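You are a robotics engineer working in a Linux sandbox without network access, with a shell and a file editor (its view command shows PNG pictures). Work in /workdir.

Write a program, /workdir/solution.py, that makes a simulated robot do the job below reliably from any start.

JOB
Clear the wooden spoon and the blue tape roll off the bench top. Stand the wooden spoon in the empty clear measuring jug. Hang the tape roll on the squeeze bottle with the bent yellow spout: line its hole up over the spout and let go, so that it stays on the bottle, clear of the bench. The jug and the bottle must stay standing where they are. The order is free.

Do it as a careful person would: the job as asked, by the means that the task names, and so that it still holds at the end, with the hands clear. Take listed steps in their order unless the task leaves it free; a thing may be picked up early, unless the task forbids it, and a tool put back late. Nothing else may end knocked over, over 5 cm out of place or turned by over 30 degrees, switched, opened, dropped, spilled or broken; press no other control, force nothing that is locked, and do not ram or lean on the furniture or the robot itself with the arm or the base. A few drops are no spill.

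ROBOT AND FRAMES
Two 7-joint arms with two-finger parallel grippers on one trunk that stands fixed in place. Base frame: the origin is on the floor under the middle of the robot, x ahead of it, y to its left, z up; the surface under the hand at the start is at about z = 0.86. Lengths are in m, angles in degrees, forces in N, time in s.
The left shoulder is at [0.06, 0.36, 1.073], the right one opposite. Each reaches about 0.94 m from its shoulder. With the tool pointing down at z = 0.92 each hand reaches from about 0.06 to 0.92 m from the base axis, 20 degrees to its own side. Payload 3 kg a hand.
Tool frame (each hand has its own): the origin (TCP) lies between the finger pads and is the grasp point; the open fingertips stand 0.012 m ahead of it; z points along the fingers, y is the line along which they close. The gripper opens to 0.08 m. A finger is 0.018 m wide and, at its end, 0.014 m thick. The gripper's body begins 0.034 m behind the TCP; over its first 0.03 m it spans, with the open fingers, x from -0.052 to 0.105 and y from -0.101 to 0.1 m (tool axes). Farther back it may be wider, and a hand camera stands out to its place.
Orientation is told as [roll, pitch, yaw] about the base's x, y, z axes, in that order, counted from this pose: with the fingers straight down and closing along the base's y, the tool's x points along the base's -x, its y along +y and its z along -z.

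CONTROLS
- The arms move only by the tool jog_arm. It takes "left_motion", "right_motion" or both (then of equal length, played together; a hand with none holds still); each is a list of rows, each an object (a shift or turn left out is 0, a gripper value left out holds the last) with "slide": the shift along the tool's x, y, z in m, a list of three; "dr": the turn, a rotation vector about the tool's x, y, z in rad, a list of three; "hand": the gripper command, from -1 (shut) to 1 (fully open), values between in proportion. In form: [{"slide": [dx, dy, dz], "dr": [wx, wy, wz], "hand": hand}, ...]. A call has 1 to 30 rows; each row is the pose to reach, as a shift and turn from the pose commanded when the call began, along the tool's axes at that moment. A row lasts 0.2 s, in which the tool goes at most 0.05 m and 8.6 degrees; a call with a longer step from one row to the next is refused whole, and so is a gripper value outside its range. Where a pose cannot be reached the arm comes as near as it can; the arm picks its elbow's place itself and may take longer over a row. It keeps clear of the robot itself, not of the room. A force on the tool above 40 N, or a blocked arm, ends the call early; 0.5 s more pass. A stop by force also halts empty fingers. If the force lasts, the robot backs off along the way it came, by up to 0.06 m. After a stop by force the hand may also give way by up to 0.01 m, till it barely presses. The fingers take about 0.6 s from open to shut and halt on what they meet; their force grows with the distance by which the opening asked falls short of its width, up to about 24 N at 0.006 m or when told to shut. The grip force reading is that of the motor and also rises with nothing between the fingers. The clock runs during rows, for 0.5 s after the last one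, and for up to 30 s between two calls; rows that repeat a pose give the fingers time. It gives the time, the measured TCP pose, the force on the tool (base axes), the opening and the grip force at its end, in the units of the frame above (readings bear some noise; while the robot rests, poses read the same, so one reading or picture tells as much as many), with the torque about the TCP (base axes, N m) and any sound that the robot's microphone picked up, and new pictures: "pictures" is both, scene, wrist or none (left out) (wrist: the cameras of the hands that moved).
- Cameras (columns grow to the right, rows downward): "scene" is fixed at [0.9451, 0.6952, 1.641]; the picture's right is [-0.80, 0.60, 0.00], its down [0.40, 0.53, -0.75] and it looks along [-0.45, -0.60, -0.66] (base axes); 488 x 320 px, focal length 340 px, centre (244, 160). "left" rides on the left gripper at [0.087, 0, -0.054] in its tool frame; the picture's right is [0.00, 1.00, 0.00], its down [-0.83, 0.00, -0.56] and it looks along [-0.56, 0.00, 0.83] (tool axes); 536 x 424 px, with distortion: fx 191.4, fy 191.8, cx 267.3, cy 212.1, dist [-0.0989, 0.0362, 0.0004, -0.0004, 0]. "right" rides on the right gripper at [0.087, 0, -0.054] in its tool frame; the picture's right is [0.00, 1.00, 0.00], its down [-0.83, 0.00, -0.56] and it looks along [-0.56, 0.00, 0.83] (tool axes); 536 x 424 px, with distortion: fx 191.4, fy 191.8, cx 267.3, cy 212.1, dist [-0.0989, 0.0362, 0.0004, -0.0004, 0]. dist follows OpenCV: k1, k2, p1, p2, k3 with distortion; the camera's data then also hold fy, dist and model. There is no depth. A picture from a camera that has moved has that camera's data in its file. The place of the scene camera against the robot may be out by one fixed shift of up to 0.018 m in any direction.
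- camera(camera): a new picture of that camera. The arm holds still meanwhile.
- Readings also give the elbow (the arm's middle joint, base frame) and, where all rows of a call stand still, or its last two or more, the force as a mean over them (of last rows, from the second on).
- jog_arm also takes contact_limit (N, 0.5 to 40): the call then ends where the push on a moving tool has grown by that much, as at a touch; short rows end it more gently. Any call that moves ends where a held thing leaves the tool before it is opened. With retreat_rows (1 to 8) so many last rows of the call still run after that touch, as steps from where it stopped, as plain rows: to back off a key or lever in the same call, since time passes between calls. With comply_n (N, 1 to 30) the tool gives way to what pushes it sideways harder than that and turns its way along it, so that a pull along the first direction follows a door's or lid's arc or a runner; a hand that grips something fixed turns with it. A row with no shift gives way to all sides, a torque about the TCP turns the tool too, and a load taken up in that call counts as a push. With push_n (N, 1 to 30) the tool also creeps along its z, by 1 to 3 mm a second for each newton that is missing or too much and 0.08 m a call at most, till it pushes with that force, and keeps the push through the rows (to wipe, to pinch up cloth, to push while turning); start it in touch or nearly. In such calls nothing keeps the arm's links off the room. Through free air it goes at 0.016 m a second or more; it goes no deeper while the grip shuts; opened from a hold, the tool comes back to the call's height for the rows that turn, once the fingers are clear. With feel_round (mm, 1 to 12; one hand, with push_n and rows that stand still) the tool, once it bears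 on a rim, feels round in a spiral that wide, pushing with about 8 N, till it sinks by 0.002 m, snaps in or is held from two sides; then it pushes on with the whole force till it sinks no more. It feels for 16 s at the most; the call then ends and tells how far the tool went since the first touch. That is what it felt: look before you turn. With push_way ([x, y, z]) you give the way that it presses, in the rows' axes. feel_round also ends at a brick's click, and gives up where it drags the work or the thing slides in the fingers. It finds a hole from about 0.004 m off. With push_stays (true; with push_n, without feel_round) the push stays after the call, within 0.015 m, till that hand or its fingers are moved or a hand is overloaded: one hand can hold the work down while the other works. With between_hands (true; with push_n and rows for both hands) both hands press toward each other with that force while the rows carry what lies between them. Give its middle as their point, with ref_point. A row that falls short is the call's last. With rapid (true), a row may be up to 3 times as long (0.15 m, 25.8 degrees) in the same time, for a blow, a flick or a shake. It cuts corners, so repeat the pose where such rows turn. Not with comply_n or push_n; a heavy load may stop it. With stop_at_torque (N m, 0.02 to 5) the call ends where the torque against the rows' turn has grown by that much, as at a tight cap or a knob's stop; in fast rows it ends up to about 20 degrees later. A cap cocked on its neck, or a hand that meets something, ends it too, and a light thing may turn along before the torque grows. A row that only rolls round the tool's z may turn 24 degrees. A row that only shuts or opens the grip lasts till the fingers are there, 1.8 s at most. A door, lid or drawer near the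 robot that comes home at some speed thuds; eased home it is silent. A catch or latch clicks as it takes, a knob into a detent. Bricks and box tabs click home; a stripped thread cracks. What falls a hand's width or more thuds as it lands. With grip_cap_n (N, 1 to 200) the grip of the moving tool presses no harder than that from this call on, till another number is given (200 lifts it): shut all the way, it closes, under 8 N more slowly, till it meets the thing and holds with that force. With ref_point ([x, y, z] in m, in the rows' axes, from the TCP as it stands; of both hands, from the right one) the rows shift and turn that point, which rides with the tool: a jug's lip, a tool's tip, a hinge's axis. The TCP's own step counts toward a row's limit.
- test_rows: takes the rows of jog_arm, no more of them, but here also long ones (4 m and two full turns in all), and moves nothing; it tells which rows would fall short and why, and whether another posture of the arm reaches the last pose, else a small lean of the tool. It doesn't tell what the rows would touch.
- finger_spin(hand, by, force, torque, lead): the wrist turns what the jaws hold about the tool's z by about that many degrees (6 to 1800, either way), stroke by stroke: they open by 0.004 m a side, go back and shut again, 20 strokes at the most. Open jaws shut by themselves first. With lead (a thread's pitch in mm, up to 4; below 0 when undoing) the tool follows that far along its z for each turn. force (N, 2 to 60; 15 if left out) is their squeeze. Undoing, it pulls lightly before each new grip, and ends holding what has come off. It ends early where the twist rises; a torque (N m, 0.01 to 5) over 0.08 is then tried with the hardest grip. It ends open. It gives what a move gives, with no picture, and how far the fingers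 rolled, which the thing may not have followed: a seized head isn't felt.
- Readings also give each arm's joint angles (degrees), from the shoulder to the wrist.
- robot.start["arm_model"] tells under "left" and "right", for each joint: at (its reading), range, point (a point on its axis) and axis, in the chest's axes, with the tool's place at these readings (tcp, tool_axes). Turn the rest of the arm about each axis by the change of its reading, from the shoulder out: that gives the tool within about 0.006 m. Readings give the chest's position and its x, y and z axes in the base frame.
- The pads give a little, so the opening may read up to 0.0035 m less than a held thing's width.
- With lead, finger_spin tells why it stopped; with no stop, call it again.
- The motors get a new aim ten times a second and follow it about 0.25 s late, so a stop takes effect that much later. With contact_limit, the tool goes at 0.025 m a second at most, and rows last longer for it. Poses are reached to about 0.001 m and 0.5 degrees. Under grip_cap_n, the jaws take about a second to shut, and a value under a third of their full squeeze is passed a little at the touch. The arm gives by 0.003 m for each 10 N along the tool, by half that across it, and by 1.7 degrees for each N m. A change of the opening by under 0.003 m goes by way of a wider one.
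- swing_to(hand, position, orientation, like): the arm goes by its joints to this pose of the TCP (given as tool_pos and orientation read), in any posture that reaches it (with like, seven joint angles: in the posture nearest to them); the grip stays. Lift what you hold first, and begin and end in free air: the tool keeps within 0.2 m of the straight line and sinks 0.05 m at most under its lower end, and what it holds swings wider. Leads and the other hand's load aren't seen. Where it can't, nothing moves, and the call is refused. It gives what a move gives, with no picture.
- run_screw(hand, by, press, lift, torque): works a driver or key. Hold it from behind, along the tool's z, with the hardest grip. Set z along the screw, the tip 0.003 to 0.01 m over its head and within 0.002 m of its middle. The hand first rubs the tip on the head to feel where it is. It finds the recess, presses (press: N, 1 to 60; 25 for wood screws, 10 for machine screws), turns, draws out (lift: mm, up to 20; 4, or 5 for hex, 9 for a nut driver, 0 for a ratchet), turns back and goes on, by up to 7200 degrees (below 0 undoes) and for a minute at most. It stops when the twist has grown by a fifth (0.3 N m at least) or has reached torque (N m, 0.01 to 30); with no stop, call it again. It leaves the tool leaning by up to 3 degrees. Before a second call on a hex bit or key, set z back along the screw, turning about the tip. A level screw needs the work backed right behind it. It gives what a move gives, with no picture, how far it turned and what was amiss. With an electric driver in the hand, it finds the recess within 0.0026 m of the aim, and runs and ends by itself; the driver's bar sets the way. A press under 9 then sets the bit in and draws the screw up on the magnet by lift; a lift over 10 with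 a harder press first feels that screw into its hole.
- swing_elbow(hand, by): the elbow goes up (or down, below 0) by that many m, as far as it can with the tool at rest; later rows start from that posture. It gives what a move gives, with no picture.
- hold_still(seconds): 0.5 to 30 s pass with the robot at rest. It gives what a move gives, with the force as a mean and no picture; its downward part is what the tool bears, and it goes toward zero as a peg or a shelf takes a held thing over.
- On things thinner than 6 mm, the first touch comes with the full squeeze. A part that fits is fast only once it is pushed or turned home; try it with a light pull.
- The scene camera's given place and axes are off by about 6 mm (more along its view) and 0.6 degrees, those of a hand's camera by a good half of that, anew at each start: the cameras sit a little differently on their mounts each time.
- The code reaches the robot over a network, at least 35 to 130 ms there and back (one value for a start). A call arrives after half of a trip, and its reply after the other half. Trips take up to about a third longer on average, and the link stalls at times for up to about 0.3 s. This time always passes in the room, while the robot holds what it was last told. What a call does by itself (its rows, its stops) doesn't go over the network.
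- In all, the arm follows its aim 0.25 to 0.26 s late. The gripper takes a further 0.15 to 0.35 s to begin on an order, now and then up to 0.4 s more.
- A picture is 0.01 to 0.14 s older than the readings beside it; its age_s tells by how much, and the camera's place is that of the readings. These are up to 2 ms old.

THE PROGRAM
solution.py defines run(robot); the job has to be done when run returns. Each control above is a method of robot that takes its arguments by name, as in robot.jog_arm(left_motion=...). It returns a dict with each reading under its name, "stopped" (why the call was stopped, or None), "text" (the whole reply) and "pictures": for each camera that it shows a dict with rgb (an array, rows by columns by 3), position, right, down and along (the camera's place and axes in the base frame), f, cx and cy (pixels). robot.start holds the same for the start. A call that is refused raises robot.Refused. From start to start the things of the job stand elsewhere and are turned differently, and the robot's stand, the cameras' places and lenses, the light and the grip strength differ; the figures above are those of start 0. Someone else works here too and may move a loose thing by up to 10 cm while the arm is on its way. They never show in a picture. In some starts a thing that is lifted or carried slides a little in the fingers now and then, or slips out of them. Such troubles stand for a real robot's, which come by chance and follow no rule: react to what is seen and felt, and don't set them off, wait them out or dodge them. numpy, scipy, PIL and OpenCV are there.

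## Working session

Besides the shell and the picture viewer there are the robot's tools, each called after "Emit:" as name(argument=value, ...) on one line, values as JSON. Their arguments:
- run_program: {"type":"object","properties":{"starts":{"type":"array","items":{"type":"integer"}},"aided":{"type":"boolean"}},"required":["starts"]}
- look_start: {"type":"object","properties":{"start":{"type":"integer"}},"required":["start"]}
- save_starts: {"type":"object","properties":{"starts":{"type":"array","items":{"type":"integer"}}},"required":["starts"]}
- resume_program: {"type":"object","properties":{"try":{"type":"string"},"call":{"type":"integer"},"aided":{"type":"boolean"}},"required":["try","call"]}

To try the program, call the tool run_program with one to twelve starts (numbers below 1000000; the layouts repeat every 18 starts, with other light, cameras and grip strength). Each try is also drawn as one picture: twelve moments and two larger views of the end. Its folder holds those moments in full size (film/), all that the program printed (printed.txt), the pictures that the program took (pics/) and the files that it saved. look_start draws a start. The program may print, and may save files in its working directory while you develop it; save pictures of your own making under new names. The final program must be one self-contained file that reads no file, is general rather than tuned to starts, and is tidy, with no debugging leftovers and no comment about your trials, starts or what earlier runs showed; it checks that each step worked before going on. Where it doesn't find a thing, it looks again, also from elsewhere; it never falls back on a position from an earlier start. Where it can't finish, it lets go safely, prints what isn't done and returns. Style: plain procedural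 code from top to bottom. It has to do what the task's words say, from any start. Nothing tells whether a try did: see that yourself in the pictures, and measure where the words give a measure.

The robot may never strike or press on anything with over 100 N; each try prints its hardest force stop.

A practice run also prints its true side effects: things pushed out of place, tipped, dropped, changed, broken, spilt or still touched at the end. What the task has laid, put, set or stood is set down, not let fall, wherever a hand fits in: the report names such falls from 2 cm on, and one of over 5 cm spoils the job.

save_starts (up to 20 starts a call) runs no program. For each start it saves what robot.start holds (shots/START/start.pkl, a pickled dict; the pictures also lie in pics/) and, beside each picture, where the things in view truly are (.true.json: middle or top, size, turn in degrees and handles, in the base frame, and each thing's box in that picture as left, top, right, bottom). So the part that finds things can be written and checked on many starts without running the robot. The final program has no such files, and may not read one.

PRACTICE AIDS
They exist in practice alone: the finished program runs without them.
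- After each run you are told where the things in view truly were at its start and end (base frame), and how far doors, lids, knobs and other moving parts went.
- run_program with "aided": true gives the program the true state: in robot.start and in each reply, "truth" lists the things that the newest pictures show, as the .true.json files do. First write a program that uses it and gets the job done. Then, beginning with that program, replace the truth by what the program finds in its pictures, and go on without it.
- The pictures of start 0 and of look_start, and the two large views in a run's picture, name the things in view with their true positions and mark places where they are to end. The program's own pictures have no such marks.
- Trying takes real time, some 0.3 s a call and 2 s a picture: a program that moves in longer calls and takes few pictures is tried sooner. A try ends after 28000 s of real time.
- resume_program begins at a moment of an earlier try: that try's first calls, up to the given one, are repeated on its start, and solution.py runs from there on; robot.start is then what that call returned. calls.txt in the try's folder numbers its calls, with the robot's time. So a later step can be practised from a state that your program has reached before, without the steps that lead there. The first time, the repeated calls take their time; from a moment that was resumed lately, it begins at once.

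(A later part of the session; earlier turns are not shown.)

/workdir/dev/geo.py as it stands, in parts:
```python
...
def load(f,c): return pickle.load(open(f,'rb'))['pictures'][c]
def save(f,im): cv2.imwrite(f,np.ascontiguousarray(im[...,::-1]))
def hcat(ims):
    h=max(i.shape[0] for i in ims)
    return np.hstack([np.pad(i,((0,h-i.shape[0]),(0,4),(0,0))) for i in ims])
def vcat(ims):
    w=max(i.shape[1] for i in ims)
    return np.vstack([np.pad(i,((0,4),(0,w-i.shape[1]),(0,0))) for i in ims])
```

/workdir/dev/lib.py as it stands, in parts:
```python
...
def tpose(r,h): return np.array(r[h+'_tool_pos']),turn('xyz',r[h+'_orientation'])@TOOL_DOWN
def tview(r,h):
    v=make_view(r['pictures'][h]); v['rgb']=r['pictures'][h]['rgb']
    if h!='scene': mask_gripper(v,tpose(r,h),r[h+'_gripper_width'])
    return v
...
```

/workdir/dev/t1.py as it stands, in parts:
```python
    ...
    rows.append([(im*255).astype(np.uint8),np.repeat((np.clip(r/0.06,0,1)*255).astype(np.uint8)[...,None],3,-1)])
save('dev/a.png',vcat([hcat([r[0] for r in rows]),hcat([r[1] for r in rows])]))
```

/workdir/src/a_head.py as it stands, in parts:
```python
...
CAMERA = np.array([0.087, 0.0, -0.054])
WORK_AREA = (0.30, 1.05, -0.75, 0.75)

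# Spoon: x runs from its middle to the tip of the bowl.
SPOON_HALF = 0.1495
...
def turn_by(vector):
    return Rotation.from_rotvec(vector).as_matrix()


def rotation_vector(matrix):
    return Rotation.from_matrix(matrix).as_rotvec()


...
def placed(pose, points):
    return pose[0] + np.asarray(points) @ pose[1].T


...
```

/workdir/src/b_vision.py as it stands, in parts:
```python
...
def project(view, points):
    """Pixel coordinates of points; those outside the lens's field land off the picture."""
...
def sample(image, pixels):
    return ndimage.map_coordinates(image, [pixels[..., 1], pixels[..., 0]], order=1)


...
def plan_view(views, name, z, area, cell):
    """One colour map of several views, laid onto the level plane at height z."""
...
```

```bash
cd /workdir && cat dev/lib.py dev/base.py dev/t2.py dev/exp2.py dev/exp4.py solution.py
```

```text
import glob,pickle,sys,time
sys.path.insert(0,'/workdir/dev')
exec(''.join(open(f).read() for f in sorted(glob.glob('/workdir/src/[a-z]_*.py'))))
from geo import save,hcat,vcat
from tr import truth as truth0
np.set_printoptions(precision=3,suppress=True,linewidth=170)
def tpose(r,h): return np.array(r[h+'_tool_pos']),turn('xyz',r[h+'_orientation'])@TOOL_DOWN
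def tview(r,h):
    v=make_view(r['pictures'][h]); v['rgb']=r['pictures'][h]['rgb']
    if h!='scene': mask_gripper(v,tpose(r,h),r[h+'_gripper_width'])
    return v
def true_poses(ts):
    T={t['name']:t for t in ts}; o={}
    if 'wooden spoon' in T: t=T['wooden spoon']; o['spoon']=standing(*t['centre'][:2],t['yaw'],BENCH+.006)
    if 'masking tape roll' in T: t=T['masking tape roll']; o['tape']=standing(*t['centre'][:2],0,BENCH+.0095)
    if 'wash bottle' in T: t=T['wash bottle']; p=standing(*t['centre'][:2],t['yaw']+180); o['bottle']=shifted(p,-.015*p[1][:,0])
    if 'cloudy measuring jug' in T: t=T['cloudy measuring jug']; p=standing(*t['centre'][:2],t['yaw']); o['jug']=shifted(p,.0135*p[1][:,0])
    return o
def err(p,t): return '%5.1f %5.1f %6.1f'%(*(1000*(p[0]-t[0])[:2]),heading((t[1].T@p[1])[:,0]))
def draw(v,parts,pose,im=None,col=(255,0,0)):
    im=np.ascontiguousarray(v['rgb']).copy() if im is None else im
    for n,P,s,k in parts:
        h=cv2.convexHull(project(v,placed(pose,P)).astype(np.float32)); cv2.polylines(im,[np.round(h*16).astype(np.int32)],True,col,1,cv2.LINE_AA,4)
    return im
import pickle
import numpy as np
from scipy.spatial.transform import Rotation as Rot
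R0=np.diag([-1.,1,-1])
CAMP=np.array([0.087,0,-0.054])
def rot(rpy): return Rot.from_euler('xyz',rpy,degrees=True).as_matrix()@R0
S={}
def pose(h): return np.array(S['r'][h+'_tool_pos']),rot(S['r'][h+'_orientation'])
def move(robot,h,p,R,hand=None,step=0.04,pics='none',**kw):
    for _ in range(3):
        p0,Ra=pose(h)
        d=Ra.T@(np.array(p)-p0); w=Rot.from_matrix(Ra.T@R).as_rotvec()
        n=max(1,int(np.ceil(max(np.linalg.norm(d)/step,np.linalg.norm(w)/0.14))))
        rows=[{'slide':list(map(float,d*k/n)),'dr':list(map(float,w*k/n))} for k in range(1,n+1)][:30]
        if hand is not None:
            for r in rows: r['hand']=hand
        S['r']=robot.jog_arm(**{h+'_motion':rows},**kw)
        if n<=30: break
    p0,Ra=pose(h)
    if 0: print(h,"t",S['r']['t'],'err',np.round(p0-p,4),round(np.degrees(np.linalg.norm(Rot.from_matrix(Ra.T@R).as_rotvec())),1),S['r']['stopped'],S['r'][h+'_joint angles'],S['r'][h+'_wrist_force'],S['r'][h+'_gripper_width'])
    return S['r']
def shot(robot,cam,name):
    r=robot.camera(camera=cam)
    pickle.dump({k:v for k,v in r.items()},open(name+'.pkl','wb'))
    return r
def things(r): return {t['name']:t for t in r['truth']} if isinstance(r['truth'],list) else r['truth']
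from lib import *
for f in sorted(glob.glob('runs/011_*/survey.pkl')):
    D=pickle.load(open(f,'rb')); T=true_poses(sum([d['truth'] for d in D],[]))
    t0=time.time()
    V=[tview(d,list(d['pictures'])[0]) for d in D[1:]]
    out=[]
    for n,fn in [('spoon',find_spoon),('tape',find_tape),('bottle',find_bottle),('jug',find_jug)]:
        p,s=fn(V,WORK_AREA); out.append('%s %s s%.2f'%(n,err(p,T[n]),s))
    print(f[14:16],' | '.join(out),'%.1fs'%(time.time()-t0))
def Rz(a): return Rot.from_euler('z',a,degrees=True).as_matrix()
def Ry(a): return Rot.from_euler('y',a,degrees=True).as_matrix()
def grip(robot,h,w,n=2):
    S['r']=robot.jog_arm(**{h+'_motion':[{'hand':w/0.04-1}]*n})
def tr(robot,tag=''):
    r=robot.camera(camera='scene'); T=things(r)
    t=T.get('masking tape roll'); b=T.get('wash bottle')
    if t and b: L.append(f"{tag} ring {np.round(1000*S['F'].T@(np.array(t['centre'])-S['ax']))} tilt {t['tilt']} bottle moved {np.round(1000*S['F'].T@(np.array(b['centre'])-S['b0']))} tilt {b['tilt']}")
    return T
L=[]
def run(robot):
    S['r']=robot.start; h='left'
    T=things(robot.start)
    b=T['wash bottle']; a=b['yaw']+180; F=Rz(a); ax=np.array(b['centre'])-0.0150*F[:,0]; ax[2]=0.86
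    S.update(F=F,ax=ax,b0=np.array(b['centre']))
    t=np.array(T['masking tape roll']['centre'])
    beta=20; PATH=PATHS[round(b['yaw'])]
    yaw=a%360-360; cam=-1
    if yaw<-170: yaw+=180; cam=1
    R=rot([0,cam*beta*-1*-1,0]); R=rot([0,beta*cam,0])
    p=t-0.049*R[:,1]; p[2]=0.877
    move(robot,h,p+[0,0,0.1],R,hand=0.25)
    move(robot,h,p,R,step=0.02)
    grip(robot,h,0)
    move(robot,h,p+[0,0,0.33],R)
    T=tr(robot); p0,Ra=pose(h); off=Ra.T@(np.array(T['masking tape roll']['centre'])-p0); L.append(f"off {off} {T['masking tape roll']} {S['r']['left_gripper_width']}")
    Rh=Rz(yaw)@R
    move(robot,h,ax+[0,0,0.33],Rz(yaw/2)@R)
    def go(tilt,x,z,y=0,**k):
        R=F@Ry(tilt)@F.T@Rh
        return move(robot,h,ax+F@[x/1000,y/1000,z/1000]-R@off,R,**k)
    go(20,50,300);go(50,66,230);go(58,64,202,step=0.01);go(62,48,192,step=0.01);tr(robot,'a');go(62,30,192,step=0.005);tr(robot,'b');go(48,20,188,step=0.005);go(36,20,182,step=0.005);tr(robot,'c')
    for w in PATH:
        go(*w,step=0.005); tr(robot,str(w))
    grip(robot,h,0.032,3); tr(robot,'open')
    p0,Ra=pose(h)
    move(robot,h,p0-Ra[:,2]*0.06,Ra,step=0.01)
    move(robot,h,p0+[0,0,0.15],Ra,hand=1); robot.hold_still(seconds=3); tr(robot,'end')
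    print('\n'.join(L))
def Rz(a): return Rot.from_euler('z',a,degrees=True).as_matrix()
def Ry(a): return Rot.from_euler('y',a,degrees=True).as_matrix()
def grip(robot,h,w,n=2):
    S['r']=robot.jog_arm(**{h+'_motion':[{'hand':w/0.04-1}]*n})
L=[]
def tr(robot,tag=''):
    r=robot.camera(camera='scene'); T=things(r)
    t=T.get('wooden spoon'); b=T.get('cloudy measuring jug'); p,R=pose('right')
    if t: L.append(f"{tag} spoon {np.round(1000*(np.array(t['centre'])-S['ax']))} inhand {np.round(1000*R.T@(t['centre']-p))} tilt {t['tilt']} z {t['foot_top_z']} jug {b and np.round(1000*(np.array(b['centre'])-S['b0']))} w {S['r']['right_gripper_width']} {S['r']['right_wrist_force']} {S['r']['stopped']} {S['r']['right_joint angles']}")
    return T
def run(robot):
    S['r']=robot.start; h='right'
    T=things(robot.start)
    j=T['cloudy measuring jug']; ax=np.array(j['centre'])+0.0135*Rz(j['yaw'])[:,0]; ax[2]=0.86
    S.update(ax=ax,b0=np.array(j['centre']))
    move(robot,'left',[0.45,0.45,1.3],rot([0,0,0]))
    for k in range(2):
        s=T['wooden spoon']; yaw=s['yaw']
        R=rot([0,0,yaw]); p=np.array(s['centre'])-0.07*Rz(yaw)[:,0]; p[2]=0.8745
        move(robot,h,p+[0,0,0.25-0.15*k],R,hand=0)
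        T=tr(robot,'above')
    move(robot,h,p,R,step=0.02); grip(robot,h,0); tr(robot,'grip'); shot(robot,h,'A')
    move(robot,h,p+[0,0,0.3],R); tr(robot,'lift')
    tip=np.array([-0.22,0,0.006])
    def go(az,lean,x,z,**k):
        # butt leans towards az
        R=Rz(az+180)@Ry(90-lean)@R0
        return move(robot,h,ax+Rz(az)@[x,0,z]-R@tip,R,**k)
    az=-90 if yaw>0 else 90
    az=AZ
    move(robot,h,ax+[0,0,0.35],rot([0,0,(az+180+yaw)/2]))
    go(az,60,-0.02,0.2)
    go(az,30,-0.02,0.14); tr(robot,'over'); shot(robot,h,'B')
    go(az,30,-0.02,0.03,step=0.02); tr(robot,'in')
    go(az,30,-0.02,-0.004,step=0.005,contact_limit=2.5); tr(robot,'down'); shot(robot,h,'C')
    grip(robot,h,0.04,3); tr(robot,'open')
    p0,Ra=pose(h)
    move(robot,h,p0-Ra[:,2]*0.08,Ra,step=0.02); robot.hold_still(seconds=5); tr(robot,'end'); shot(robot,h,'D')
    print('\n'.join(L))
import pickle
import numpy as np
from scipy.spatial.transform import Rotation as Rot
R0=np.diag([-1.,1,-1])
CAMP=np.array([0.087,0,-0.054])
def rot(rpy): return Rot.from_euler('xyz',rpy,degrees=True).as_matrix()@R0
S={}
def pose(h): return np.array(S['r'][h+'_tool_pos']),rot(S['r'][h+'_orientation'])
def move(robot,h,p,R,hand=None,step=0.04,pics='none',**kw):
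    for _ in range(3):
        p0,Ra=pose(h)
        d=Ra.T@(np.array(p)-p0); w=Rot.from_matrix(Ra.T@R).as_rotvec()
        n=max(1,int(np.ceil(max(np.linalg.norm(d)/step,np.linalg.norm(w)/0.14))))
        rows=[{'slide':list(map(float,d*k/n)),'dr':list(map(float,w*k/n))} for k in range(1,n+1)][:30]
        if hand is not None:
            for r in rows: r['hand']=hand
        S['r']=robot.jog_arm(**{h+'_motion':rows},**kw)
        if n<=30: break
    p0,Ra=pose(h)
    if 0: print(h,"t",S['r']['t'],'err',np.round(p0-p,4),round(np.degrees(np.linalg.norm(Rot.from_matrix(Ra.T@R).as_rotvec())),1),S['r']['stopped'],S['r'][h+'_joint angles'],S['r'][h+'_wrist_force'],S['r'][h+'_gripper_width'])
    return S['r']
def shot(robot,cam,name):
    r=robot.camera(camera=cam)
    pickle.dump({k:v for k,v in r.items()},open(name+'.pkl','wb'))
    return r
def things(r): return {t['name']:t for t in r['truth']} if isinstance(r['truth'],list) else r['truth']
def run(robot):
    S['r']=robot.start; out=[dict(robot.start)]
    R=rot([0,18,0])
    for h,cp in [('right',[0.62,-0.42,1.29]),('left',[0.62,0.10,1.29]),('left',[0.66,0.46,1.29]),('right',[0.62,-0.10,1.29])]:
        r=move(robot,h,np.array(cp)-R@CAMP,R,hand=1)
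        c=robot.camera(camera=h); r=dict(r); r['pictures']=c['pictures']; r['truth']=c['truth']; out.append(r)
    pickle.dump(out,open('survey.pkl','wb'))
```

```bash
cd /workdir && cat dev/geo.py dev/tr.py dev/plan2.py dev/plan3.py; ls runs runs/011_start1 | head -70; python3 -c "
import pickle,pprint
s=pickle.load(open('shots/0/start.pkl','rb'))
print(s.keys()); pprint.pprint(s['arm_model'],width=200)
print({k:(v if k!='rgb' else v.shape) for k,v in s['pictures']['left'].items()})
"; nproc
```

```text
import numpy as np,cv2,pickle
def project(c,P):
    P=np.asarray(P,float)-c['position']
    z=P@c['along']; zz=np.where(z>1e-3,z,1e-3)
    x=P@c['right']/zz; y=P@c['down']/zz
    if 'dist' in c:
        k1,k2,p1,p2,k3=c['dist']; r2=x*x+y*y; g=1+k1*r2+k2*r2*r2+k3*r2**3
        x,y=x*g+2*p1*x*y+p2*(r2+2*x*x),y*g+p1*(r2+2*y*y)+2*p2*x*y
    return np.stack([c['f']*x+c['cx'],c.get('fy',c['f'])*y+c['cy']],-1)
def rect(c,o,ex,ey,xr,yr,res,grid=0.01):
    xs=np.arange(xr[0],xr[1],res);ys=np.arange(yr[1],yr[0],-res)
    P=np.array(o)+xs[None,:,None]*np.array(ex)+ys[:,None,None]*np.array(ey)
    uv=project(c,P).astype(np.float32)
    im=cv2.remap(np.ascontiguousarray(c['rgb']),uv[...,0],uv[...,1],cv2.INTER_CUBIC)
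    if grid:
        ov=im.copy()
        for g in np.arange(np.ceil(xr[0]/grid),xr[1]/grid):
            u=int(round((g*grid-xr[0])/res)); cv2.line(ov,(u,0),(u,len(ys)),(255,0,0) if g%5==0 else (255,255,255),1)
            if g%2==0: cv2.putText(im,str(int(round(g*grid*1000))),(u-10,12),0,0.4,(0,0,0),1)
        for g in np.arange(np.ceil(yr[0]/grid),yr[1]/grid):
            v=int(round((yr[1]-g*grid)/res)); cv2.line(ov,(0,v),(len(xs),v),(255,0,0) if g%5==0 else (255,255,255),1)
            if g%2==0: cv2.putText(im,str(int(round(g*grid*1000))),(0,v+4),0,0.4,(0,0,0),1)
        im=cv2.addWeighted(im,0.75,ov,0.25,0)
    return im
def load(f,c): return pickle.load(open(f,'rb'))['pictures'][c]
def save(f,im): cv2.imwrite(f,np.ascontiguousarray(im[...,::-1]))
def hcat(ims):
    h=max(i.shape[0] for i in ims)
    return np.hstack([np.pad(i,((0,h-i.shape[0]),(0,4),(0,0))) for i in ims])
def vcat(ims):
    w=max(i.shape[1] for i in ims)
    return np.vstack([np.pad(i,((0,4),(0,w-i.shape[1]),(0,0))) for i in ims])
import pickle,json,sys
def truth(i):
    T={}
    for c in ['scene','left','right']:
        for t in json.load(open(f'shots/{i}/pics/000_{c}.true.json'))['things']:
            T[t['name']]=t
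    return T
if __name__=='__main__':
  for i in range(18):
    s=pickle.load(open(f'shots/{i}/start.pkl','rb'))
    print(i,s['left_tool_pos'],s['right_tool_pos'],s['chest position'],s['pictures']['scene']['position'])
    for n,t in truth(i).items():
        if 'clamp' in n or n=='cloudy jug': continue
        print('   ',n[:14],t.get('centre',t.get('top')),t.get('size'),t.get('yaw'),t.get('foot_top_z'),t.get('handles',''))
import numpy as np,sys
from scipy import ndimage as ni
from plan import B,box,Ry,Rot
def Rz(t): return Rot.from_euler('z',t,degrees=True).as_matrix()
def hand_sdf(t,op=0.0):
    # t: points in (x towards camera, y closing, w behind the tcp)
    x,y,w=t[...,0],t[...,1],t[...,2]
    th=np.interp(w,[0.007,0.022],[0.014,0.027]); ay=np.abs(y)
    d=np.stack([np.maximum(0.0112+op-ay,ay-0.0112-op-th),np.abs(x)-0.01,np.maximum(-0.012-w,w-0.04)],-1)
    f=np.linalg.norm(np.maximum(d,0),axis=-1)+np.minimum(d.max(-1),0)
    b=np.minimum(np.minimum(box(t,[-.021,-.102,.035],[.021,.102,.11]),box(t,[-.053,-.02,.045],[0,.02,.09])),box(t,[.03,-.02,.048],[.108,.02,.09]))
    return f,b
def clear(c,R,phi,beta,cam,TZ=0.0075,parts=False,op=0):
    q=((B[:,:3]-c[...,None,:])@R).astype(np.float32)
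    d1=box(np.stack([np.hypot(q[...,0],q[...,1]),q[...,2]],-1),[.0375,-.0095],[.060,.0095])
    G=Rz(phi-90)   # finger at +y of this frame
    t=(q@G-[0,0.0487,TZ])@Ry(-beta)   # beta>0: hand leans to -x (back)
    t[...,0]*=cam
    d2,d3=hand_sdf(t,op)
    if parts: return [round(1000*float((x-B[:,3]).min()),1) for x in (d1,d2,d3)]
    return (np.minimum(np.minimum(d1,d2),d3)-B[:,3]).min(-1)
if __name__=='__main__':
  xs=np.arange(-0.01,0.07,0.002); zs=np.arange(0.14,0.26,0.002); ts=np.arange(-20,85,4)
  X,Z=np.meshgrid(xs,zs,indexing='ij')
  for phi,beta,cam in eval(sys.argv[1]):
    c=np.stack([X,0*X-0.002,Z],-1)
    C=np.array([clear(c,Ry(t),phi,beta,cam) for t in ts])
    # threaded: the front section is on the bottle's side of the tip
    T=np.array([((np.array([.066,0,.172])-c)@Ry(t)[:,2]>0.012)&(Z<0.195)&((np.array([.066,0,.172])-c)@Ry(t)[:,0]>0.0)&((np.array([0,0,.175])-c)@Ry(t)[:,0]>-0.038) for t in ts])
    print('phi',phi,'beta',beta,'cam',cam)
    for lim in np.arange(0.001,0.012,0.001):
        L,n=ni.label(C>=lim,np.ones((3,3,3))); ok=(L==L[5,20,-1])&T&(L>0)
        if not ok.any(): break
        ZZ=np.where(ok,Z[None],9); k=np.unravel_index(np.argmin(ZZ),ZZ.shape)
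        print('  clr %d lowest tilt %d x %d z %d  tilts %d..%d'%(round(lim*1000),ts[k[0]],round(xs[k[1]]*1000),round(zs[k[2]]*1000),ts[ok.any((1,2))].min(),ts[ok.any((1,2))].max()))
from plan2 import *
from scipy.optimize import minimize
def seg(W,n=6):
    P=[]
    for a,b in zip(W[:-1],W[1:]):
        for t in np.linspace(0,1,n,endpoint=False): P.append(a+(b-a)*t)
    return np.array(P+[W[-1]])
def cl(w,beta,cam,parts=False,y=-0.002): return clear(np.array([w[1]/1000,y,w[2]/1000]),Ry(w[0]),90,beta,cam,parts=parts)
if __name__=='__main__':
  for beta,tmax in [(20,50),(20,44),(10,44),(0,40)]:
    print('beta',beta,'tmax',tmax)
    # best x for each (tilt,z)
    for z in (215,205,200,195,190,185,180,176,172):
        out=[]
        for t in (20,26,32,38,44,50):
            if t>tmax: continue
            xs=np.arange(12,60); C=clear(np.stack([xs/1000,0*xs-0.002,0*xs+z/1000],-1),Ry(t),90,beta,1)
            k=np.argmax(np.where(xs<48,C,-1)); out.append('t%d x%d c%4.1f'%(t,xs[k],C[k]*1000))
        print(' z',z,' | '.join(out))
runs:
002_start1
003_start0
004_start0
005_start4
006_start0
006_start12
006_start17
006_start4
007_start0
008_start0
009_start0
010_start0
010_start3
011_start19
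011_start20
011_start22
011_start23
011_start25
011_start26
011_start28
011_start31
011_start33
011_start34
dict_keys(['stopped', 'text', 't', 'left_tool_pos', 'left_orientation', 'left_wrist_force', 'left_torque', 'left_gripper_width', 'left_grasp_force', 'left_joint angles', 'left_elbow', 'right_tool_pos', 'right_orientation', 'right_wrist_force', 'right_torque', 'right_gripper_width', 'right_grasp_force', 'right_joint angles', 'right_elbow', 'chest position', 'chest axes', 'pictures', 'arm_model'])
{'left': {'at': [9.65, -10.66, 6.13, 107.19, 1.14, 83.42, 15.53],
          'axis': [[0.0, 0.0, -1.0], [0.1677, 0.9858, 0.0], [0.1823, -0.031, -0.9827], [0.2701, 0.9626, 0.0197], [-0.9571, 0.2662, 0.1147], [0.268, 0.9634, -0.0001], [0.0002, 0.0, 1.0]],
          'point': [[0.06, 0.36, 0.0], [0.06, 0.36, 0.0], [0.0024, 0.3698, 0.3105], [0.0804, 0.3476, 0.3257], [0.4566, 0.2413, 0.3636], [0.4566, 0.2413, 0.3636], [0.5413, 0.2177, 0.2566]],
          'range': [[-164.0, 164.0], [-99.0, 99.0], [-164.0, 164.0], [6.0, 174.0], [-164.0, 164.0], [-33.0, 179.0], [-209.0, 119.0]],
          'slides': [False, False, False, False, False, False, False],
          'tcp': [0.5413, 0.2177, 0.1566],
          'tool_axes': [[-1.0, 0.0002, 0.0002], [0.0002, 1.0, 0.0], [-0.0002, 0.0, -1.0]]},
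 'right': {'at': [8.69, -5.64, 5.22, 94.5, 0.51, 91.12, 13.91],
           'axis': [[0.0, 0.0, 1.0], [-0.1511, 0.9885, 0.0], [-0.0972, -0.0149, 0.9952], [-0.24, 0.9707, -0.0089], [0.9705, 0.2401, 0.0195], [-0.2402, 0.9707, 0.0], [-0.0001, -0.0001, -1.0]],
           'point': [[0.06, -0.36, 0.0], [0.06, -0.36, 0.0], [0.0293, -0.3647, 0.3145], [0.109, -0.3449, 0.3225], [0.4799, -0.2524, 0.4125], [0.4799, -0.2524, 0.4125], [0.5654, -0.2313, 0.3055]],
           'range': [[-164.0, 164.0], [-99.0, 99.0], [-164.0, 164.0], [6.0, 174.0], [-164.0, 164.0], [-33.0, 179.0], [-209.0, 119.0]],
           'slides': [False, False, False, False, False, False, False],
           'tcp': [0.5653, -0.2313, 0.2055],
           'tool_axes': [[-1.0, 0.0002, 0.0001], [0.0002, 1.0, -0.0001], [-0.0001, -0.0001, -1.0]]}}
{'position': array([0.4545, 0.2171, 1.2846]), 'right': array([2.0e-04, 1.0e+00, 1.6e-03]), 'down': array([ 0.8272, -0.001 ,  0.562 ]), 'along': array([ 0.562 ,  0.0011, -0.8272]), 'f': 191.4, 'cx': 267.3, 'cy': 212.1, 'fy': 191.8, 'dist': array([-0.0989,  0.0362,  0.0004, -0.0004,  0.    ]), 'model': 'radial', 'age_s': 0.033, 'rgb': (424, 536, 3)}
2ls: cannot access 'runs/011_start1': No such file or directory
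```

View /workdir/dev/m_scene0.png

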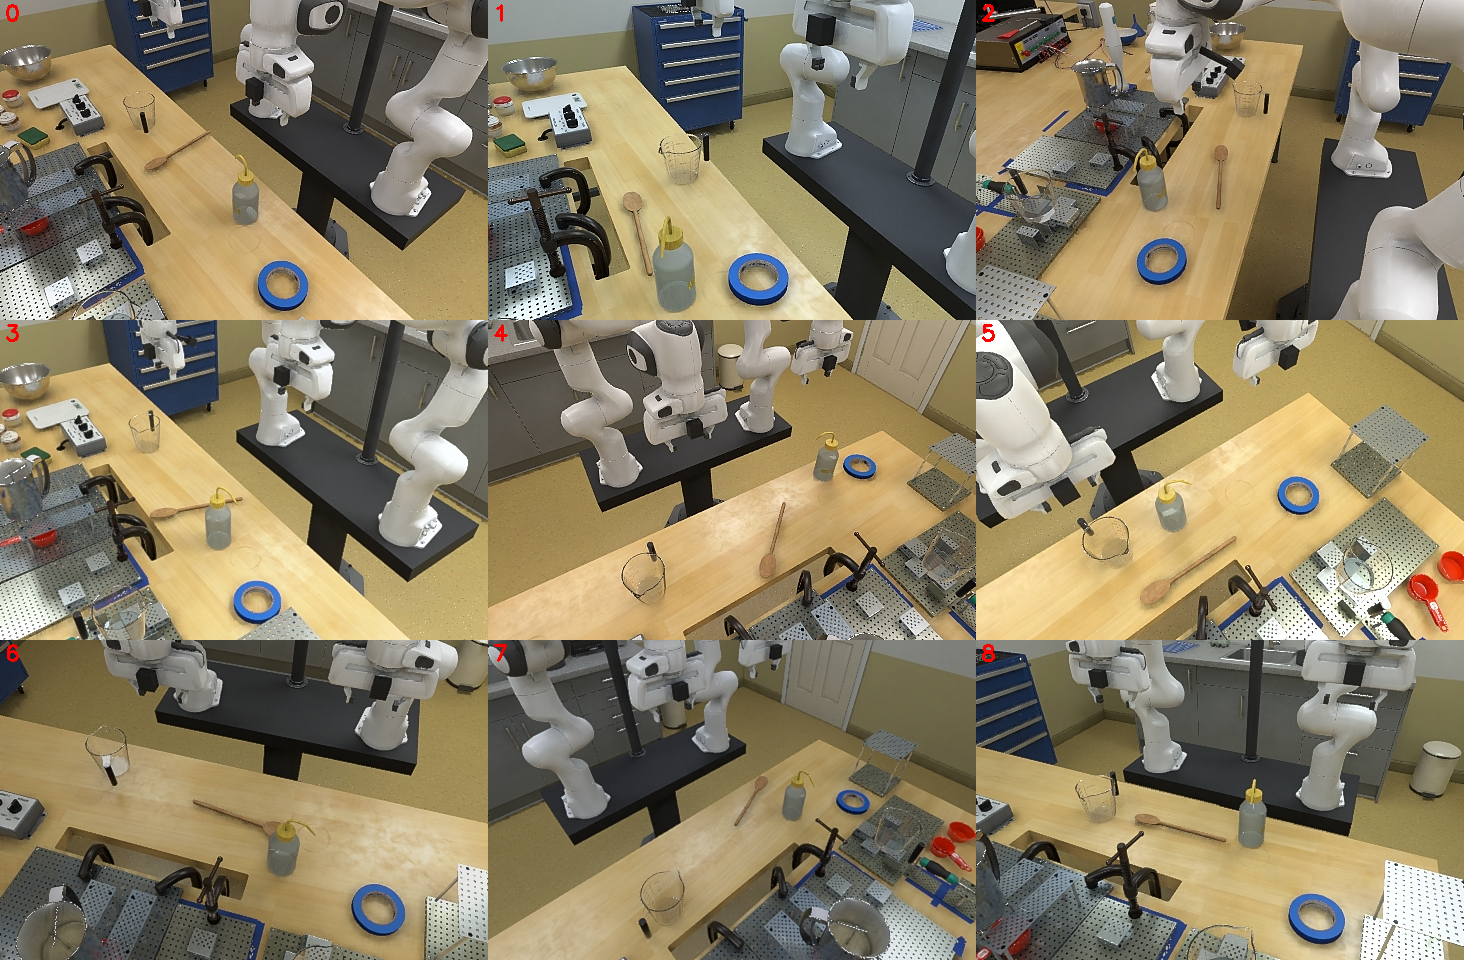

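```bash
cd /workdir && cat > src/c_arm.py <<'EOF'


# ---------------------------------------------------------------- the arm's model

def arm_model(start, hand):
    """Joint points and axes of one arm in the base frame, at the joint angles 'at'."""
    model = start['arm_model'][hand]
    chest = np.array(start['chest position']), np.array(start['chest axes']).T
    axes = np.array(model['axis']) @ chest[1].T
    tool = Rotation.from_matrix(chest[1] @ np.array(model['tool_axes']).T).as_matrix()
    return {'hand': hand, 'at': np.array(model['at']), 'range': np.array(model['range']).T,
            'points': placed(chest, model['point']), 'axes': axes / np.linalg.norm(axes, axis=1, keepdims=True),
            'tool': (placed(chest, model['tcp']), tool)}


def arm_frames(arm, joints):
    """Joint points, joint axes and tool poses for rows of joint angles."""
    angles = np.radians(joints - arm['at'])
    shift, spin = np.zeros((len(joints), 3)), np.tile(np.eye(3), (len(joints), 1, 1))
    points, axes = [], []
    for point, axis, angle in zip(arm['points'], arm['axes'], angles.T):
        points.append(shift + spin @ point)
        axes.append(spin @ axis)
        spin = spin @ turn_by(np.outer(angle, axis))
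        shift = points[-1] - spin @ point
    return np.stack(points, 1), np.stack(axes, 1), (shift + spin @ arm['tool'][0], spin @ arm['tool'][1])


def solve_arm(arm, seeds, targets, rounds):
    """Joint angles near the seeds that bring the tool to the targets, and by how much they miss."""
    low, high = arm['range'] + [[JOINT_MARGIN], [-JOINT_MARGIN]]
    low[3] = STRAIGHTEST_ELBOW
    joints = np.array(seeds, float)
    for left in range(rounds, -1, -1):
        points, axes, tool = arm_frames(arm, joints)
        error = np.hstack([targets[0] - tool[0], 0.2 * rotation_vector(targets[1] @ tool[1].transpose(0, 2, 1))])
        miss = np.linalg.norm(error, axis=1)
        if not left or miss.max() < 1e-4:
            return joints, miss
        effect = np.concatenate([np.cross(axes, tool[0][:, None] - points), 0.2 * axes], 2)
        damping = (1e-4 + 0.02 * miss)[:, None, None] * np.eye(6)
        step = (effect @ np.linalg.solve(effect.transpose(0, 2, 1) @ effect + damping, error[..., None]))[..., 0]
        step = np.degrees(step) / np.maximum(1, np.abs(step).max(1, keepdims=True) / 0.4)
        joints = np.clip(joints + step, low, high)
EOF
cat >> src/a_head.py <<'EOF'
EOF
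python3 - <<'EOF'
import re
s=open('/workdir/src/a_head.py').read()
s=s.replace("WORK_AREA = (0.30, 1.05, -0.75, 0.75)\n","WORK_AREA = (0.30, 1.05, -0.75, 0.75)\nJOINT_MARGIN, STRAIGHTEST_ELBOW = 6, 40\n")
open('/workdir/src/a_head.py','w').write(s)
EOF
cat > dev/t3.py <<'EOF'
from lib import *
for f in sorted(glob.glob('runs/011_*/survey.pkl'))[:4]:
    D=pickle.load(open(f,'rb'))
    for h in ('left','right'):
        arm=arm_model(D[0],h); prev=D[0]
        for d in D[1:]:
            q=np.array([d[h+'_joint angles']]); P,A,T=arm_frames(arm,q); p,R=tpose(d,h)
            q2,m=solve_arm(arm,[prev[h+'_joint angles']],(p[None],R[None]),30)
            print(h,1000*(T[0][0]-p),np.degrees(rotation_vector(T[1][0]@R.T)),q[0],(q2-q)[0].round(1)); prev=d
for i in range(18):
    print(i,[ (n[:6],t.get('foot_top_z')) for n,t in truth0(i).items() if n in('wooden spoon','masking tape roll','wash bottle')])
EOF
python3 dev/t3.py; head -20 runs/010_start0/calls.txt; ls runs/010_start0
```

```text
left [-0.031 -0.17   0.208] [ 0.022 -0.011 -0.014] [ 7.3 -0.2  6.3 84.9  0.  95.3 13.6] [-0. -0. -0.  0.  0. -0. -0.]
left [-0.406 -0.191  0.701] [ 0.02  -0.06  -0.003] [ 16.3  44.    9.4  26.6  -1.  123.1  23.4] [-1.5 -5.3  1.1 13.4  0.  -4.7  0.1]
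left [ 0.178 -0.375 -0.145] [ 0.087  0.044 -0.008] [ -0.4  45.3   4.3  26.   -2.8 125.6   1.7] [-1.2 -5.8  1.4 14.  -0.3 -5.   0.4]
left [ 0.249 -0.052  0.678] [ 0.038 -0.056  0.115] [ -0.4  45.9   4.3  24.8  -2.9 126.    1.7] [-0.5 -6.5 -0.3 15.2  0.7 -5.6 -0. ]
right [-0.356 -0.186  0.139] [-0.08  -0.027 -0.03 ] [ -3.9  33.5  -1.7  47.2  -0.9 117.4  -5.9] [ 1.4  0.2 -2.6 -0.2  1.3  0.1 -0.6]
right [-0.385 -0.472  0.524] [ 0.003 -0.026 -0.06 ] [ -3.9  33.6  -1.7  46.9  -0.9 117.5  -5.9] [ 0.   0.1  0.  -0.1 -0.  -0.  -0. ]
right [-0.537 -0.337  1.161] [ 0.003 -0.026 -0.061] [ -3.9  33.6  -1.7  46.8  -0.9 117.6  -5.9] [ 0.   0.1  0.   0.1 -0.  -0.1 -0. ]
right [ 0.158 -0.597 -0.059] [ 0.024 -0.051 -0.065] [ 11.5  45.    3.9  27.3   1.8 125.1  15.6] [-0.2 -5.  -0.3 12.7  0.3 -4.2 -0.3]
left [0.109 0.198 0.167] [-0.016  0.001 -0.05 ] [  0.6  -7.4   2.2 105.3   0.3  82.1   2.7] [ 0.  -0.   0.   0.  -0.  -0.   0.1]
left [ 0.18  -0.582  0.015] [-0.028 -0.031 -0.011] [ 15.4  44.5   9.8  28.4  -0.9 122.   23. ] [-1.9 -4.4  2.3 11.6 -0.9 -3.9  0.3]
left [-0.171 -0.574  0.437] [-0.019 -0.022 -0.03 ] [  0.5  42.9   3.4  31.   -1.5 123.1   2.6] [-1.5 -3.1  2.9  9.  -1.6 -2.8  0.6]
left [-0.043 -0.907  0.131] [ 0.014 -0.016 -0.064] [  0.7  43.4   3.   30.1  -1.3 123.6   2.5] [-0.4 -3.6  0.2  9.9  0.  -3.1  0.1]
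right [-0.275  0.02   0.755] [ 0.041 -0.065 -0.014] [ -2.8  33.   -3.6  47.6   0.1 117.2  -6.2] [ 1.8  0.2 -3.4 -0.   1.6  0.  -0.8]
right [ 0.2   -0.402 -0.111] [-0.008 -0.063 -0.002] [ -2.8  32.9  -3.7  48.    0.1 116.9  -6.2] [-0.   0.   0.1 -0.1 -0.   0.1  0. ]
right [-0.469  0.064 -0.156] [ 0.052  0.035 -0.018] [ -2.8  33.   -3.6  47.8   0.1 117.1  -6.2] [ 0.   0.1 -0.1 -0.3 -0.   0.1 -0. ]
right [ 0.088 -0.416 -0.184] [-0.013  0.036 -0.066] [ 11.2  44.2   1.9  28.5   3.1 124.8  14.1] [-0.1 -4.5 -0.1 11.5  0.  -3.8 -0.3]
left [ 0.258 -0.335 -0.581] [ 0.022  0.094 -0.027] [  1.2  -6.2  -0.7 105.   -0.1  81.2   0.5] [-0.  -0.1 -0.   0.1  0.  -0.  -0. ]
left [ 0.16  -0.106 -0.611] [ 0.02   0.014 -0.049] [ 16.5  46.    6.3  25.8   1.5 123.1  22.1] [-2.4 -5.8  4.  14.2 -2.  -5.   0.6]
left [ 0.205 -0.514 -0.259] [ 0.036 -0.029 -0.053] [  0.6  45.    3.4  27.2  -1.8 125.    2.8] [-0.2 -5.1 -0.4 12.8  0.6 -4.3 -0. ]
left [-0.089  0.236  0.61 ] [-0.047 -0.035  0.013] [  0.5  44.8   3.7  27.4  -2.  124.9   2.9] [-0.1 -5.  -0.5 12.6  0.5 -4.3 -0. ]
right [ 0.565 -0.107 -0.412] [0.019 0.024 0.062] [ -1.   34.   -7.3  46.3   2.  117.8  -7.2] [ 2.4 -0.  -4.4  0.4  2.2 -0.1 -0.9]
right [-0.067 -0.002 -0.778] [-0.022  0.136  0.03 ] [ -1.   34.3  -7.3  46.1   1.9 117.9  -7.1] [ 0.  -0.1 -0.   0.   0.1 -0.1  0. ]
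right [-0.3   -0.267 -0.104] [-0.045  0.039 -0.053] [ -1.   34.4  -7.3  45.8   1.9 118.   -7.1] [-0.   0.1  0.  -0.1  0.   0.  -0. ]
right [-0.021 -0.11  -0.348] [ 0.018 -0.001  0.009] [ 12.8  45.2  -0.5  26.8   5.1 125.4  14.7] [ 0.5 -5.3 -0.8 13.2  0.2 -4.5 -0.5]
left [-0.574  0.47   0.657] [ 0.007 -0.069  0.036] [  5.5 -17.    3.8 111.    1.1  85.9   9.1] [ 0.   0.1  0.  -0.1  0.  -0.   0. ]
left [-0.189 -0.185  0.198] [0.069 0.003 0.044] [ 15.9  42.5   9.7  31.5  -0.2 120.8  24. ] [-1.2 -2.9  1.5  8.5 -0.5 -2.6  0.1]
left [ 0.249 -0.183 -0.25 ] [-0.032  0.039  0.044] [ -0.5  45.1   4.7  27.1  -3.  125.2   1.8] [-0.8 -5.2  0.7 12.9 -0.1 -4.5  0.2]
left [-0.045 -0.406  0.522] [ 0.015 -0.068  0.049] [ -0.6  43.8   4.8  29.3  -3.  124.2   1.9] [-0.2 -4.  -0.4 10.7  0.6 -3.5 -0.1]
right [-0.156  0.235  0.787] [ 0.038 -0.131  0.021] [ -1.5  33.2  -6.3  47.6   1.4 117.   -6.9] [ 2.3  0.3 -4.3 -0.2  2.1  0.2 -1. ]
right [0.423 0.305 0.317] [ 0.019 -0.129  0.038] [ -1.5  33.4  -6.3  47.2   1.4 117.2  -6.9] [-0.  -0.  -0.   0.1 -0.   0.1  0. ]
right [ 0.337 -0.008  0.159] [-0.067 -0.019  0.015] [ -1.5  33.4  -6.3  47.3   1.3 117.2  -6.9] [-0.  -0.1 -0.   0.2  0.1 -0.1 -0. ]
right [ 0.061 -0.075 -0.315] [-0.078  0.039  0.037] [ 12.7  41.8  -0.8  33.1   4.9 122.6  14. ] [-0.1 -2.3  0.2  6.9 -0.2 -2.  -0.1]
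0 [('wooden', [0.86, 0.876]), ('maskin', [0.86, 0.879]), ('wash b', [0.86, 1.069])]
1 [('wooden', [0.86, 0.876]), ('maskin', [0.86, 0.879]), ('wash b', [0.86, 1.069])]
2 [('wooden', [0.86, 0.876]), ('maskin', [0.86, 0.879]), ('wash b', [0.86, 1.069])]
3 [('wooden', [0.86, 0.876]), ('maskin', [0.86, 0.879]), ('wash b', [0.86, 1.069])]
4 [('wooden', [0.86, 0.876]), ('maskin', [0.86, 0.879]), ('wash b', [0.86, 1.069])]
5 [('wooden', [0.86, 0.876]), ('maskin', [0.86, 0.879]), ('wash b', [0.86, 1.069])]
6 [('wooden', [0.86, 0.876]), ('maskin', [0.86, 0.879]), ('wash b', [0.86, 1.069])]
7 [('wooden', [0.86, 0.876]), ('maskin', [0.86, 0.879]), ('wash b', [0.86, 1.069])]
8 [('wooden', [0.86, 0.876]), ('maskin', [0.86, 0.879]), ('wash b', [0.86, 1.069])]
9 [('wooden', [0.86, 0.876]), ('maskin', [0.86, 0.879]), ('wash b', [0.86, 1.069])]
10 [('wooden', [0.86, 0.876]), ('maskin', [0.86, 0.879]), ('wash b', [0.86, 1.069])]
11 [('wooden', [0.86, 0.876]), ('maskin', [0.86, 0.879]), ('wash b', [0.86, 1.069])]
12 [('wooden', [0.86, 0.876]), ('maskin', [0.86, 0.879]), ('wash b', [0.86, 1.069])]
13 [('wooden', [0.86, 0.876]), ('maskin', [0.86, 0.879]), ('wash b', [0.86, 1.069])]
14 [('wooden', [0.86, 0.876]), ('maskin', [0.86, 0.879]), ('wash b', [0.86, 1.069])]
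15 [('wooden', [0.86, 0.876]), ('maskin', [0.86, 0.879]), ('wash b', [0.86, 1.069])]
16 [('wooden', [0.86, 0.876]), ('maskin', [0.86, 0.879]), ('wash b', [0.86, 1.069])]
17 [('wooden', [0.86, 0.876]), ('maskin', [0.86, 0.879]), ('wash b', [0.86, 1.069])]
1 2.0 s jog_arm
2 3.5 s jog_arm
3 3.6 s camera
4 5.0 s jog_arm
5 5.1 s camera
6 6.8 s jog_arm
7 7.9 s jog_arm
8 7.9 s camera
9 8.0 s camera
10 10.2 s jog_arm
11 10.3 s camera
12 12.4 s jog_arm
13 15.0 s jog_arm
14 16.4 s jog_arm
15 16.4 s camera
16 16.5 s camera
17 18.3 s jog_arm
18 18.4 s camera
19 20.3 s jog_arm
20 20.4 s camera
A.pkl
B.pkl
C.pkl
D.pkl
calls.txt
film
film.png
pics
printed.txt
solution.py
```

```bash
cd /workdir && cat > dev/t4.py <<'EOF'
from lib import *
rows=[]
for st in (31,34,25,26,33,19):
    D=pickle.load(open(f'runs/011_start{st}/survey.pkl','rb'))
    V=[tview(d,list(d['pictures'])[0]) for d in D[1:]]
    cell=0.003; area=(0.35,1.1,-0.75,0.8)
    xs, ys = np.arange(area[0], area[1], cell), np.arange(area[2], area[3], cell)
    P=np.stack(np.meshgrid(xs, ys, [BENCH], indexing='ij'), -1)[:, :, 0]
    for v in V:
        for k in range(3): v['c%d'%k]=v['rgb'][...,k].astype(np.float32)
    im=np.stack([plan_view(V,'c%d'%k,BENCH,area,cell) for k in range(3)],-1).astype(np.uint8)
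    op=np.max([sample(cv2.erode(v['bare'],np.ones((3,3)))*v['valid'],project(v,P)) for v in V],0)
    H=np.zeros(op.shape)
    occ=np.ones(op.shape,bool)
    for z in np.arange(0.02,0.23,0.02):
        o=np.max([sample(cv2.erode(v['bare'],np.ones((3,3)))*v['valid'],project(v,P+[0,0,z])) for v in V],0)<0.5
        H[o]=z
    g=lambda a:np.repeat((a*255).astype(np.uint8)[...,None],3,-1)
    rows.append(hcat([x[::-1,::-1] for x in (im,g(op),g(H/0.22))]))
save('dev/a.png',vcat(rows))
EOF
python3 dev/t4.py && echo ok
```

```text
ok
```

View /workdir/dev/a.png

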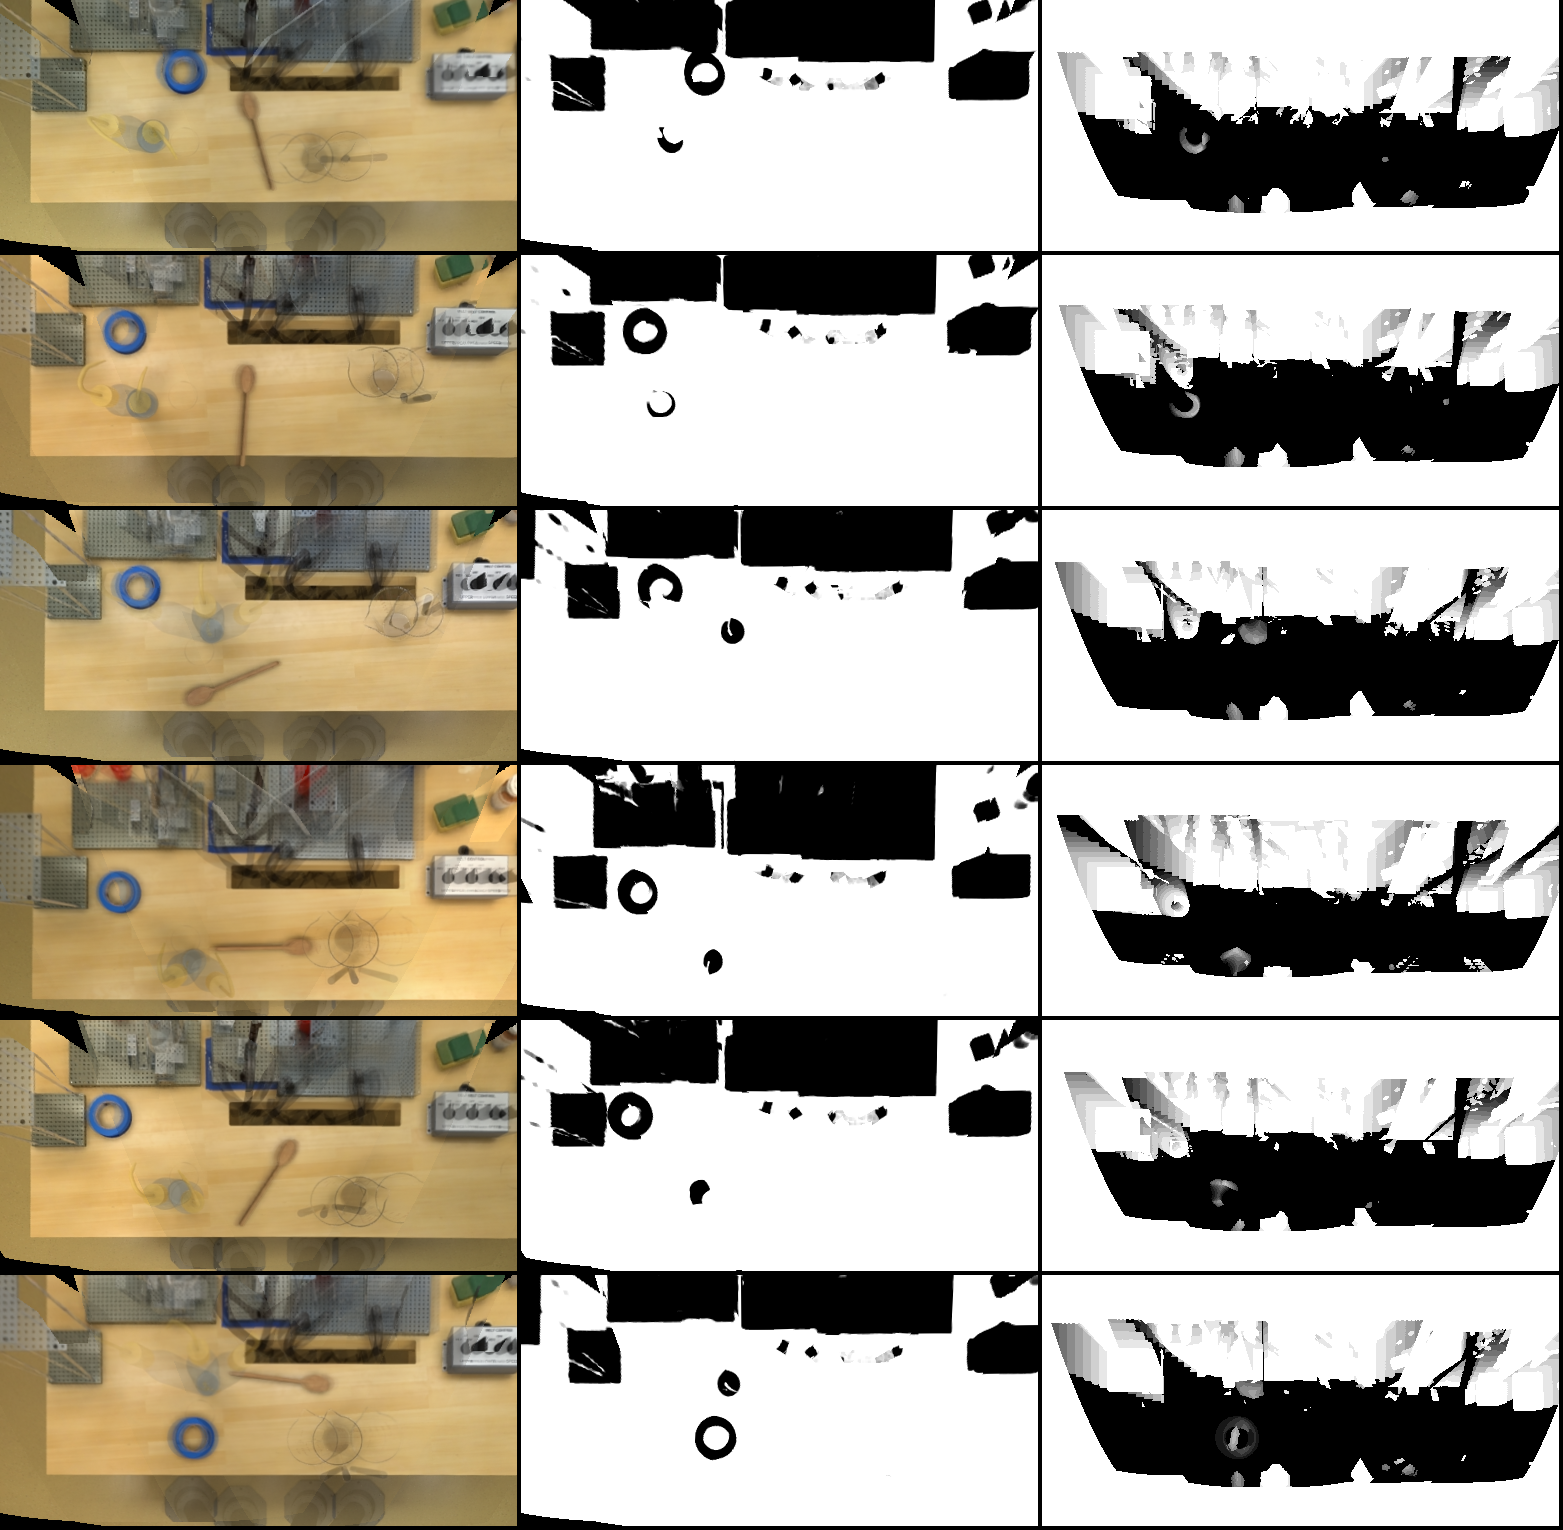

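```bash
cd /workdir && cat > dev/t5.py <<'EOF'
from lib import *
rows=[]
for st in (31,25,19):
    D=pickle.load(open(f'runs/011_start{st}/survey.pkl','rb'))
    row=[]
    for d in (D[1],D[2]):
        h=list(d['pictures'])[0]; v=tview(d,h); T=tpose(d,h)
        print(st,h,1000*T[1].T@(v['position']-T[0]),np.degrees(rotation_vector(v['axes'].T@T[1]@np.array([[0,1,0],[-0.83,0,-0.56],[-0.56,0,0.83]]).T)))
        im=cv2.resize(v['rgb'],None,fx=5,fy=5,interpolation=cv2.INTER_CUBIC)
        for side in (-1,1):
            P=np.array([[x,side*(d[h+'_gripper_width']/2+y),z] for x in(-.009,.009) for y in (0,.0095) for z in (.012,-.008)])
            hh=cv2.convexHull((project(v,placed(T,P))*5+2).astype(np.float32)); cv2.polylines(im,[hh.astype(np.int32)],True,(255,0,0),1)
            c=(project(v,placed(T,P)).mean(0)*5).astype(int)
            row.append(im[c[1]-200:c[1]+200,c[0]-190:c[0]+190].copy())
    rows.append(hcat(row))
save('dev/a.png',vcat(rows))
EOF
python3 dev/t5.py && echo ok
```

```text
31 right [ 88.199  -0.3   -53.425] [ 0.32  -0.057 -0.011]
31 left [ 87.646   0.03  -54.47 ] [ 0.311  0.    -0.019]
25 right [ 84.661  -1.077 -54.085] [0.169 0.113 0.038]
25 left [ 86.769  -0.3   -55.055] [0.142 0.008 0.005]
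19 right [ 88.163   1.227 -53.645] [0.286 0.081 0.002]
19 left [ 87.37    0.695 -54.664] [ 0.187 -0.008 -0.018]
ok
```

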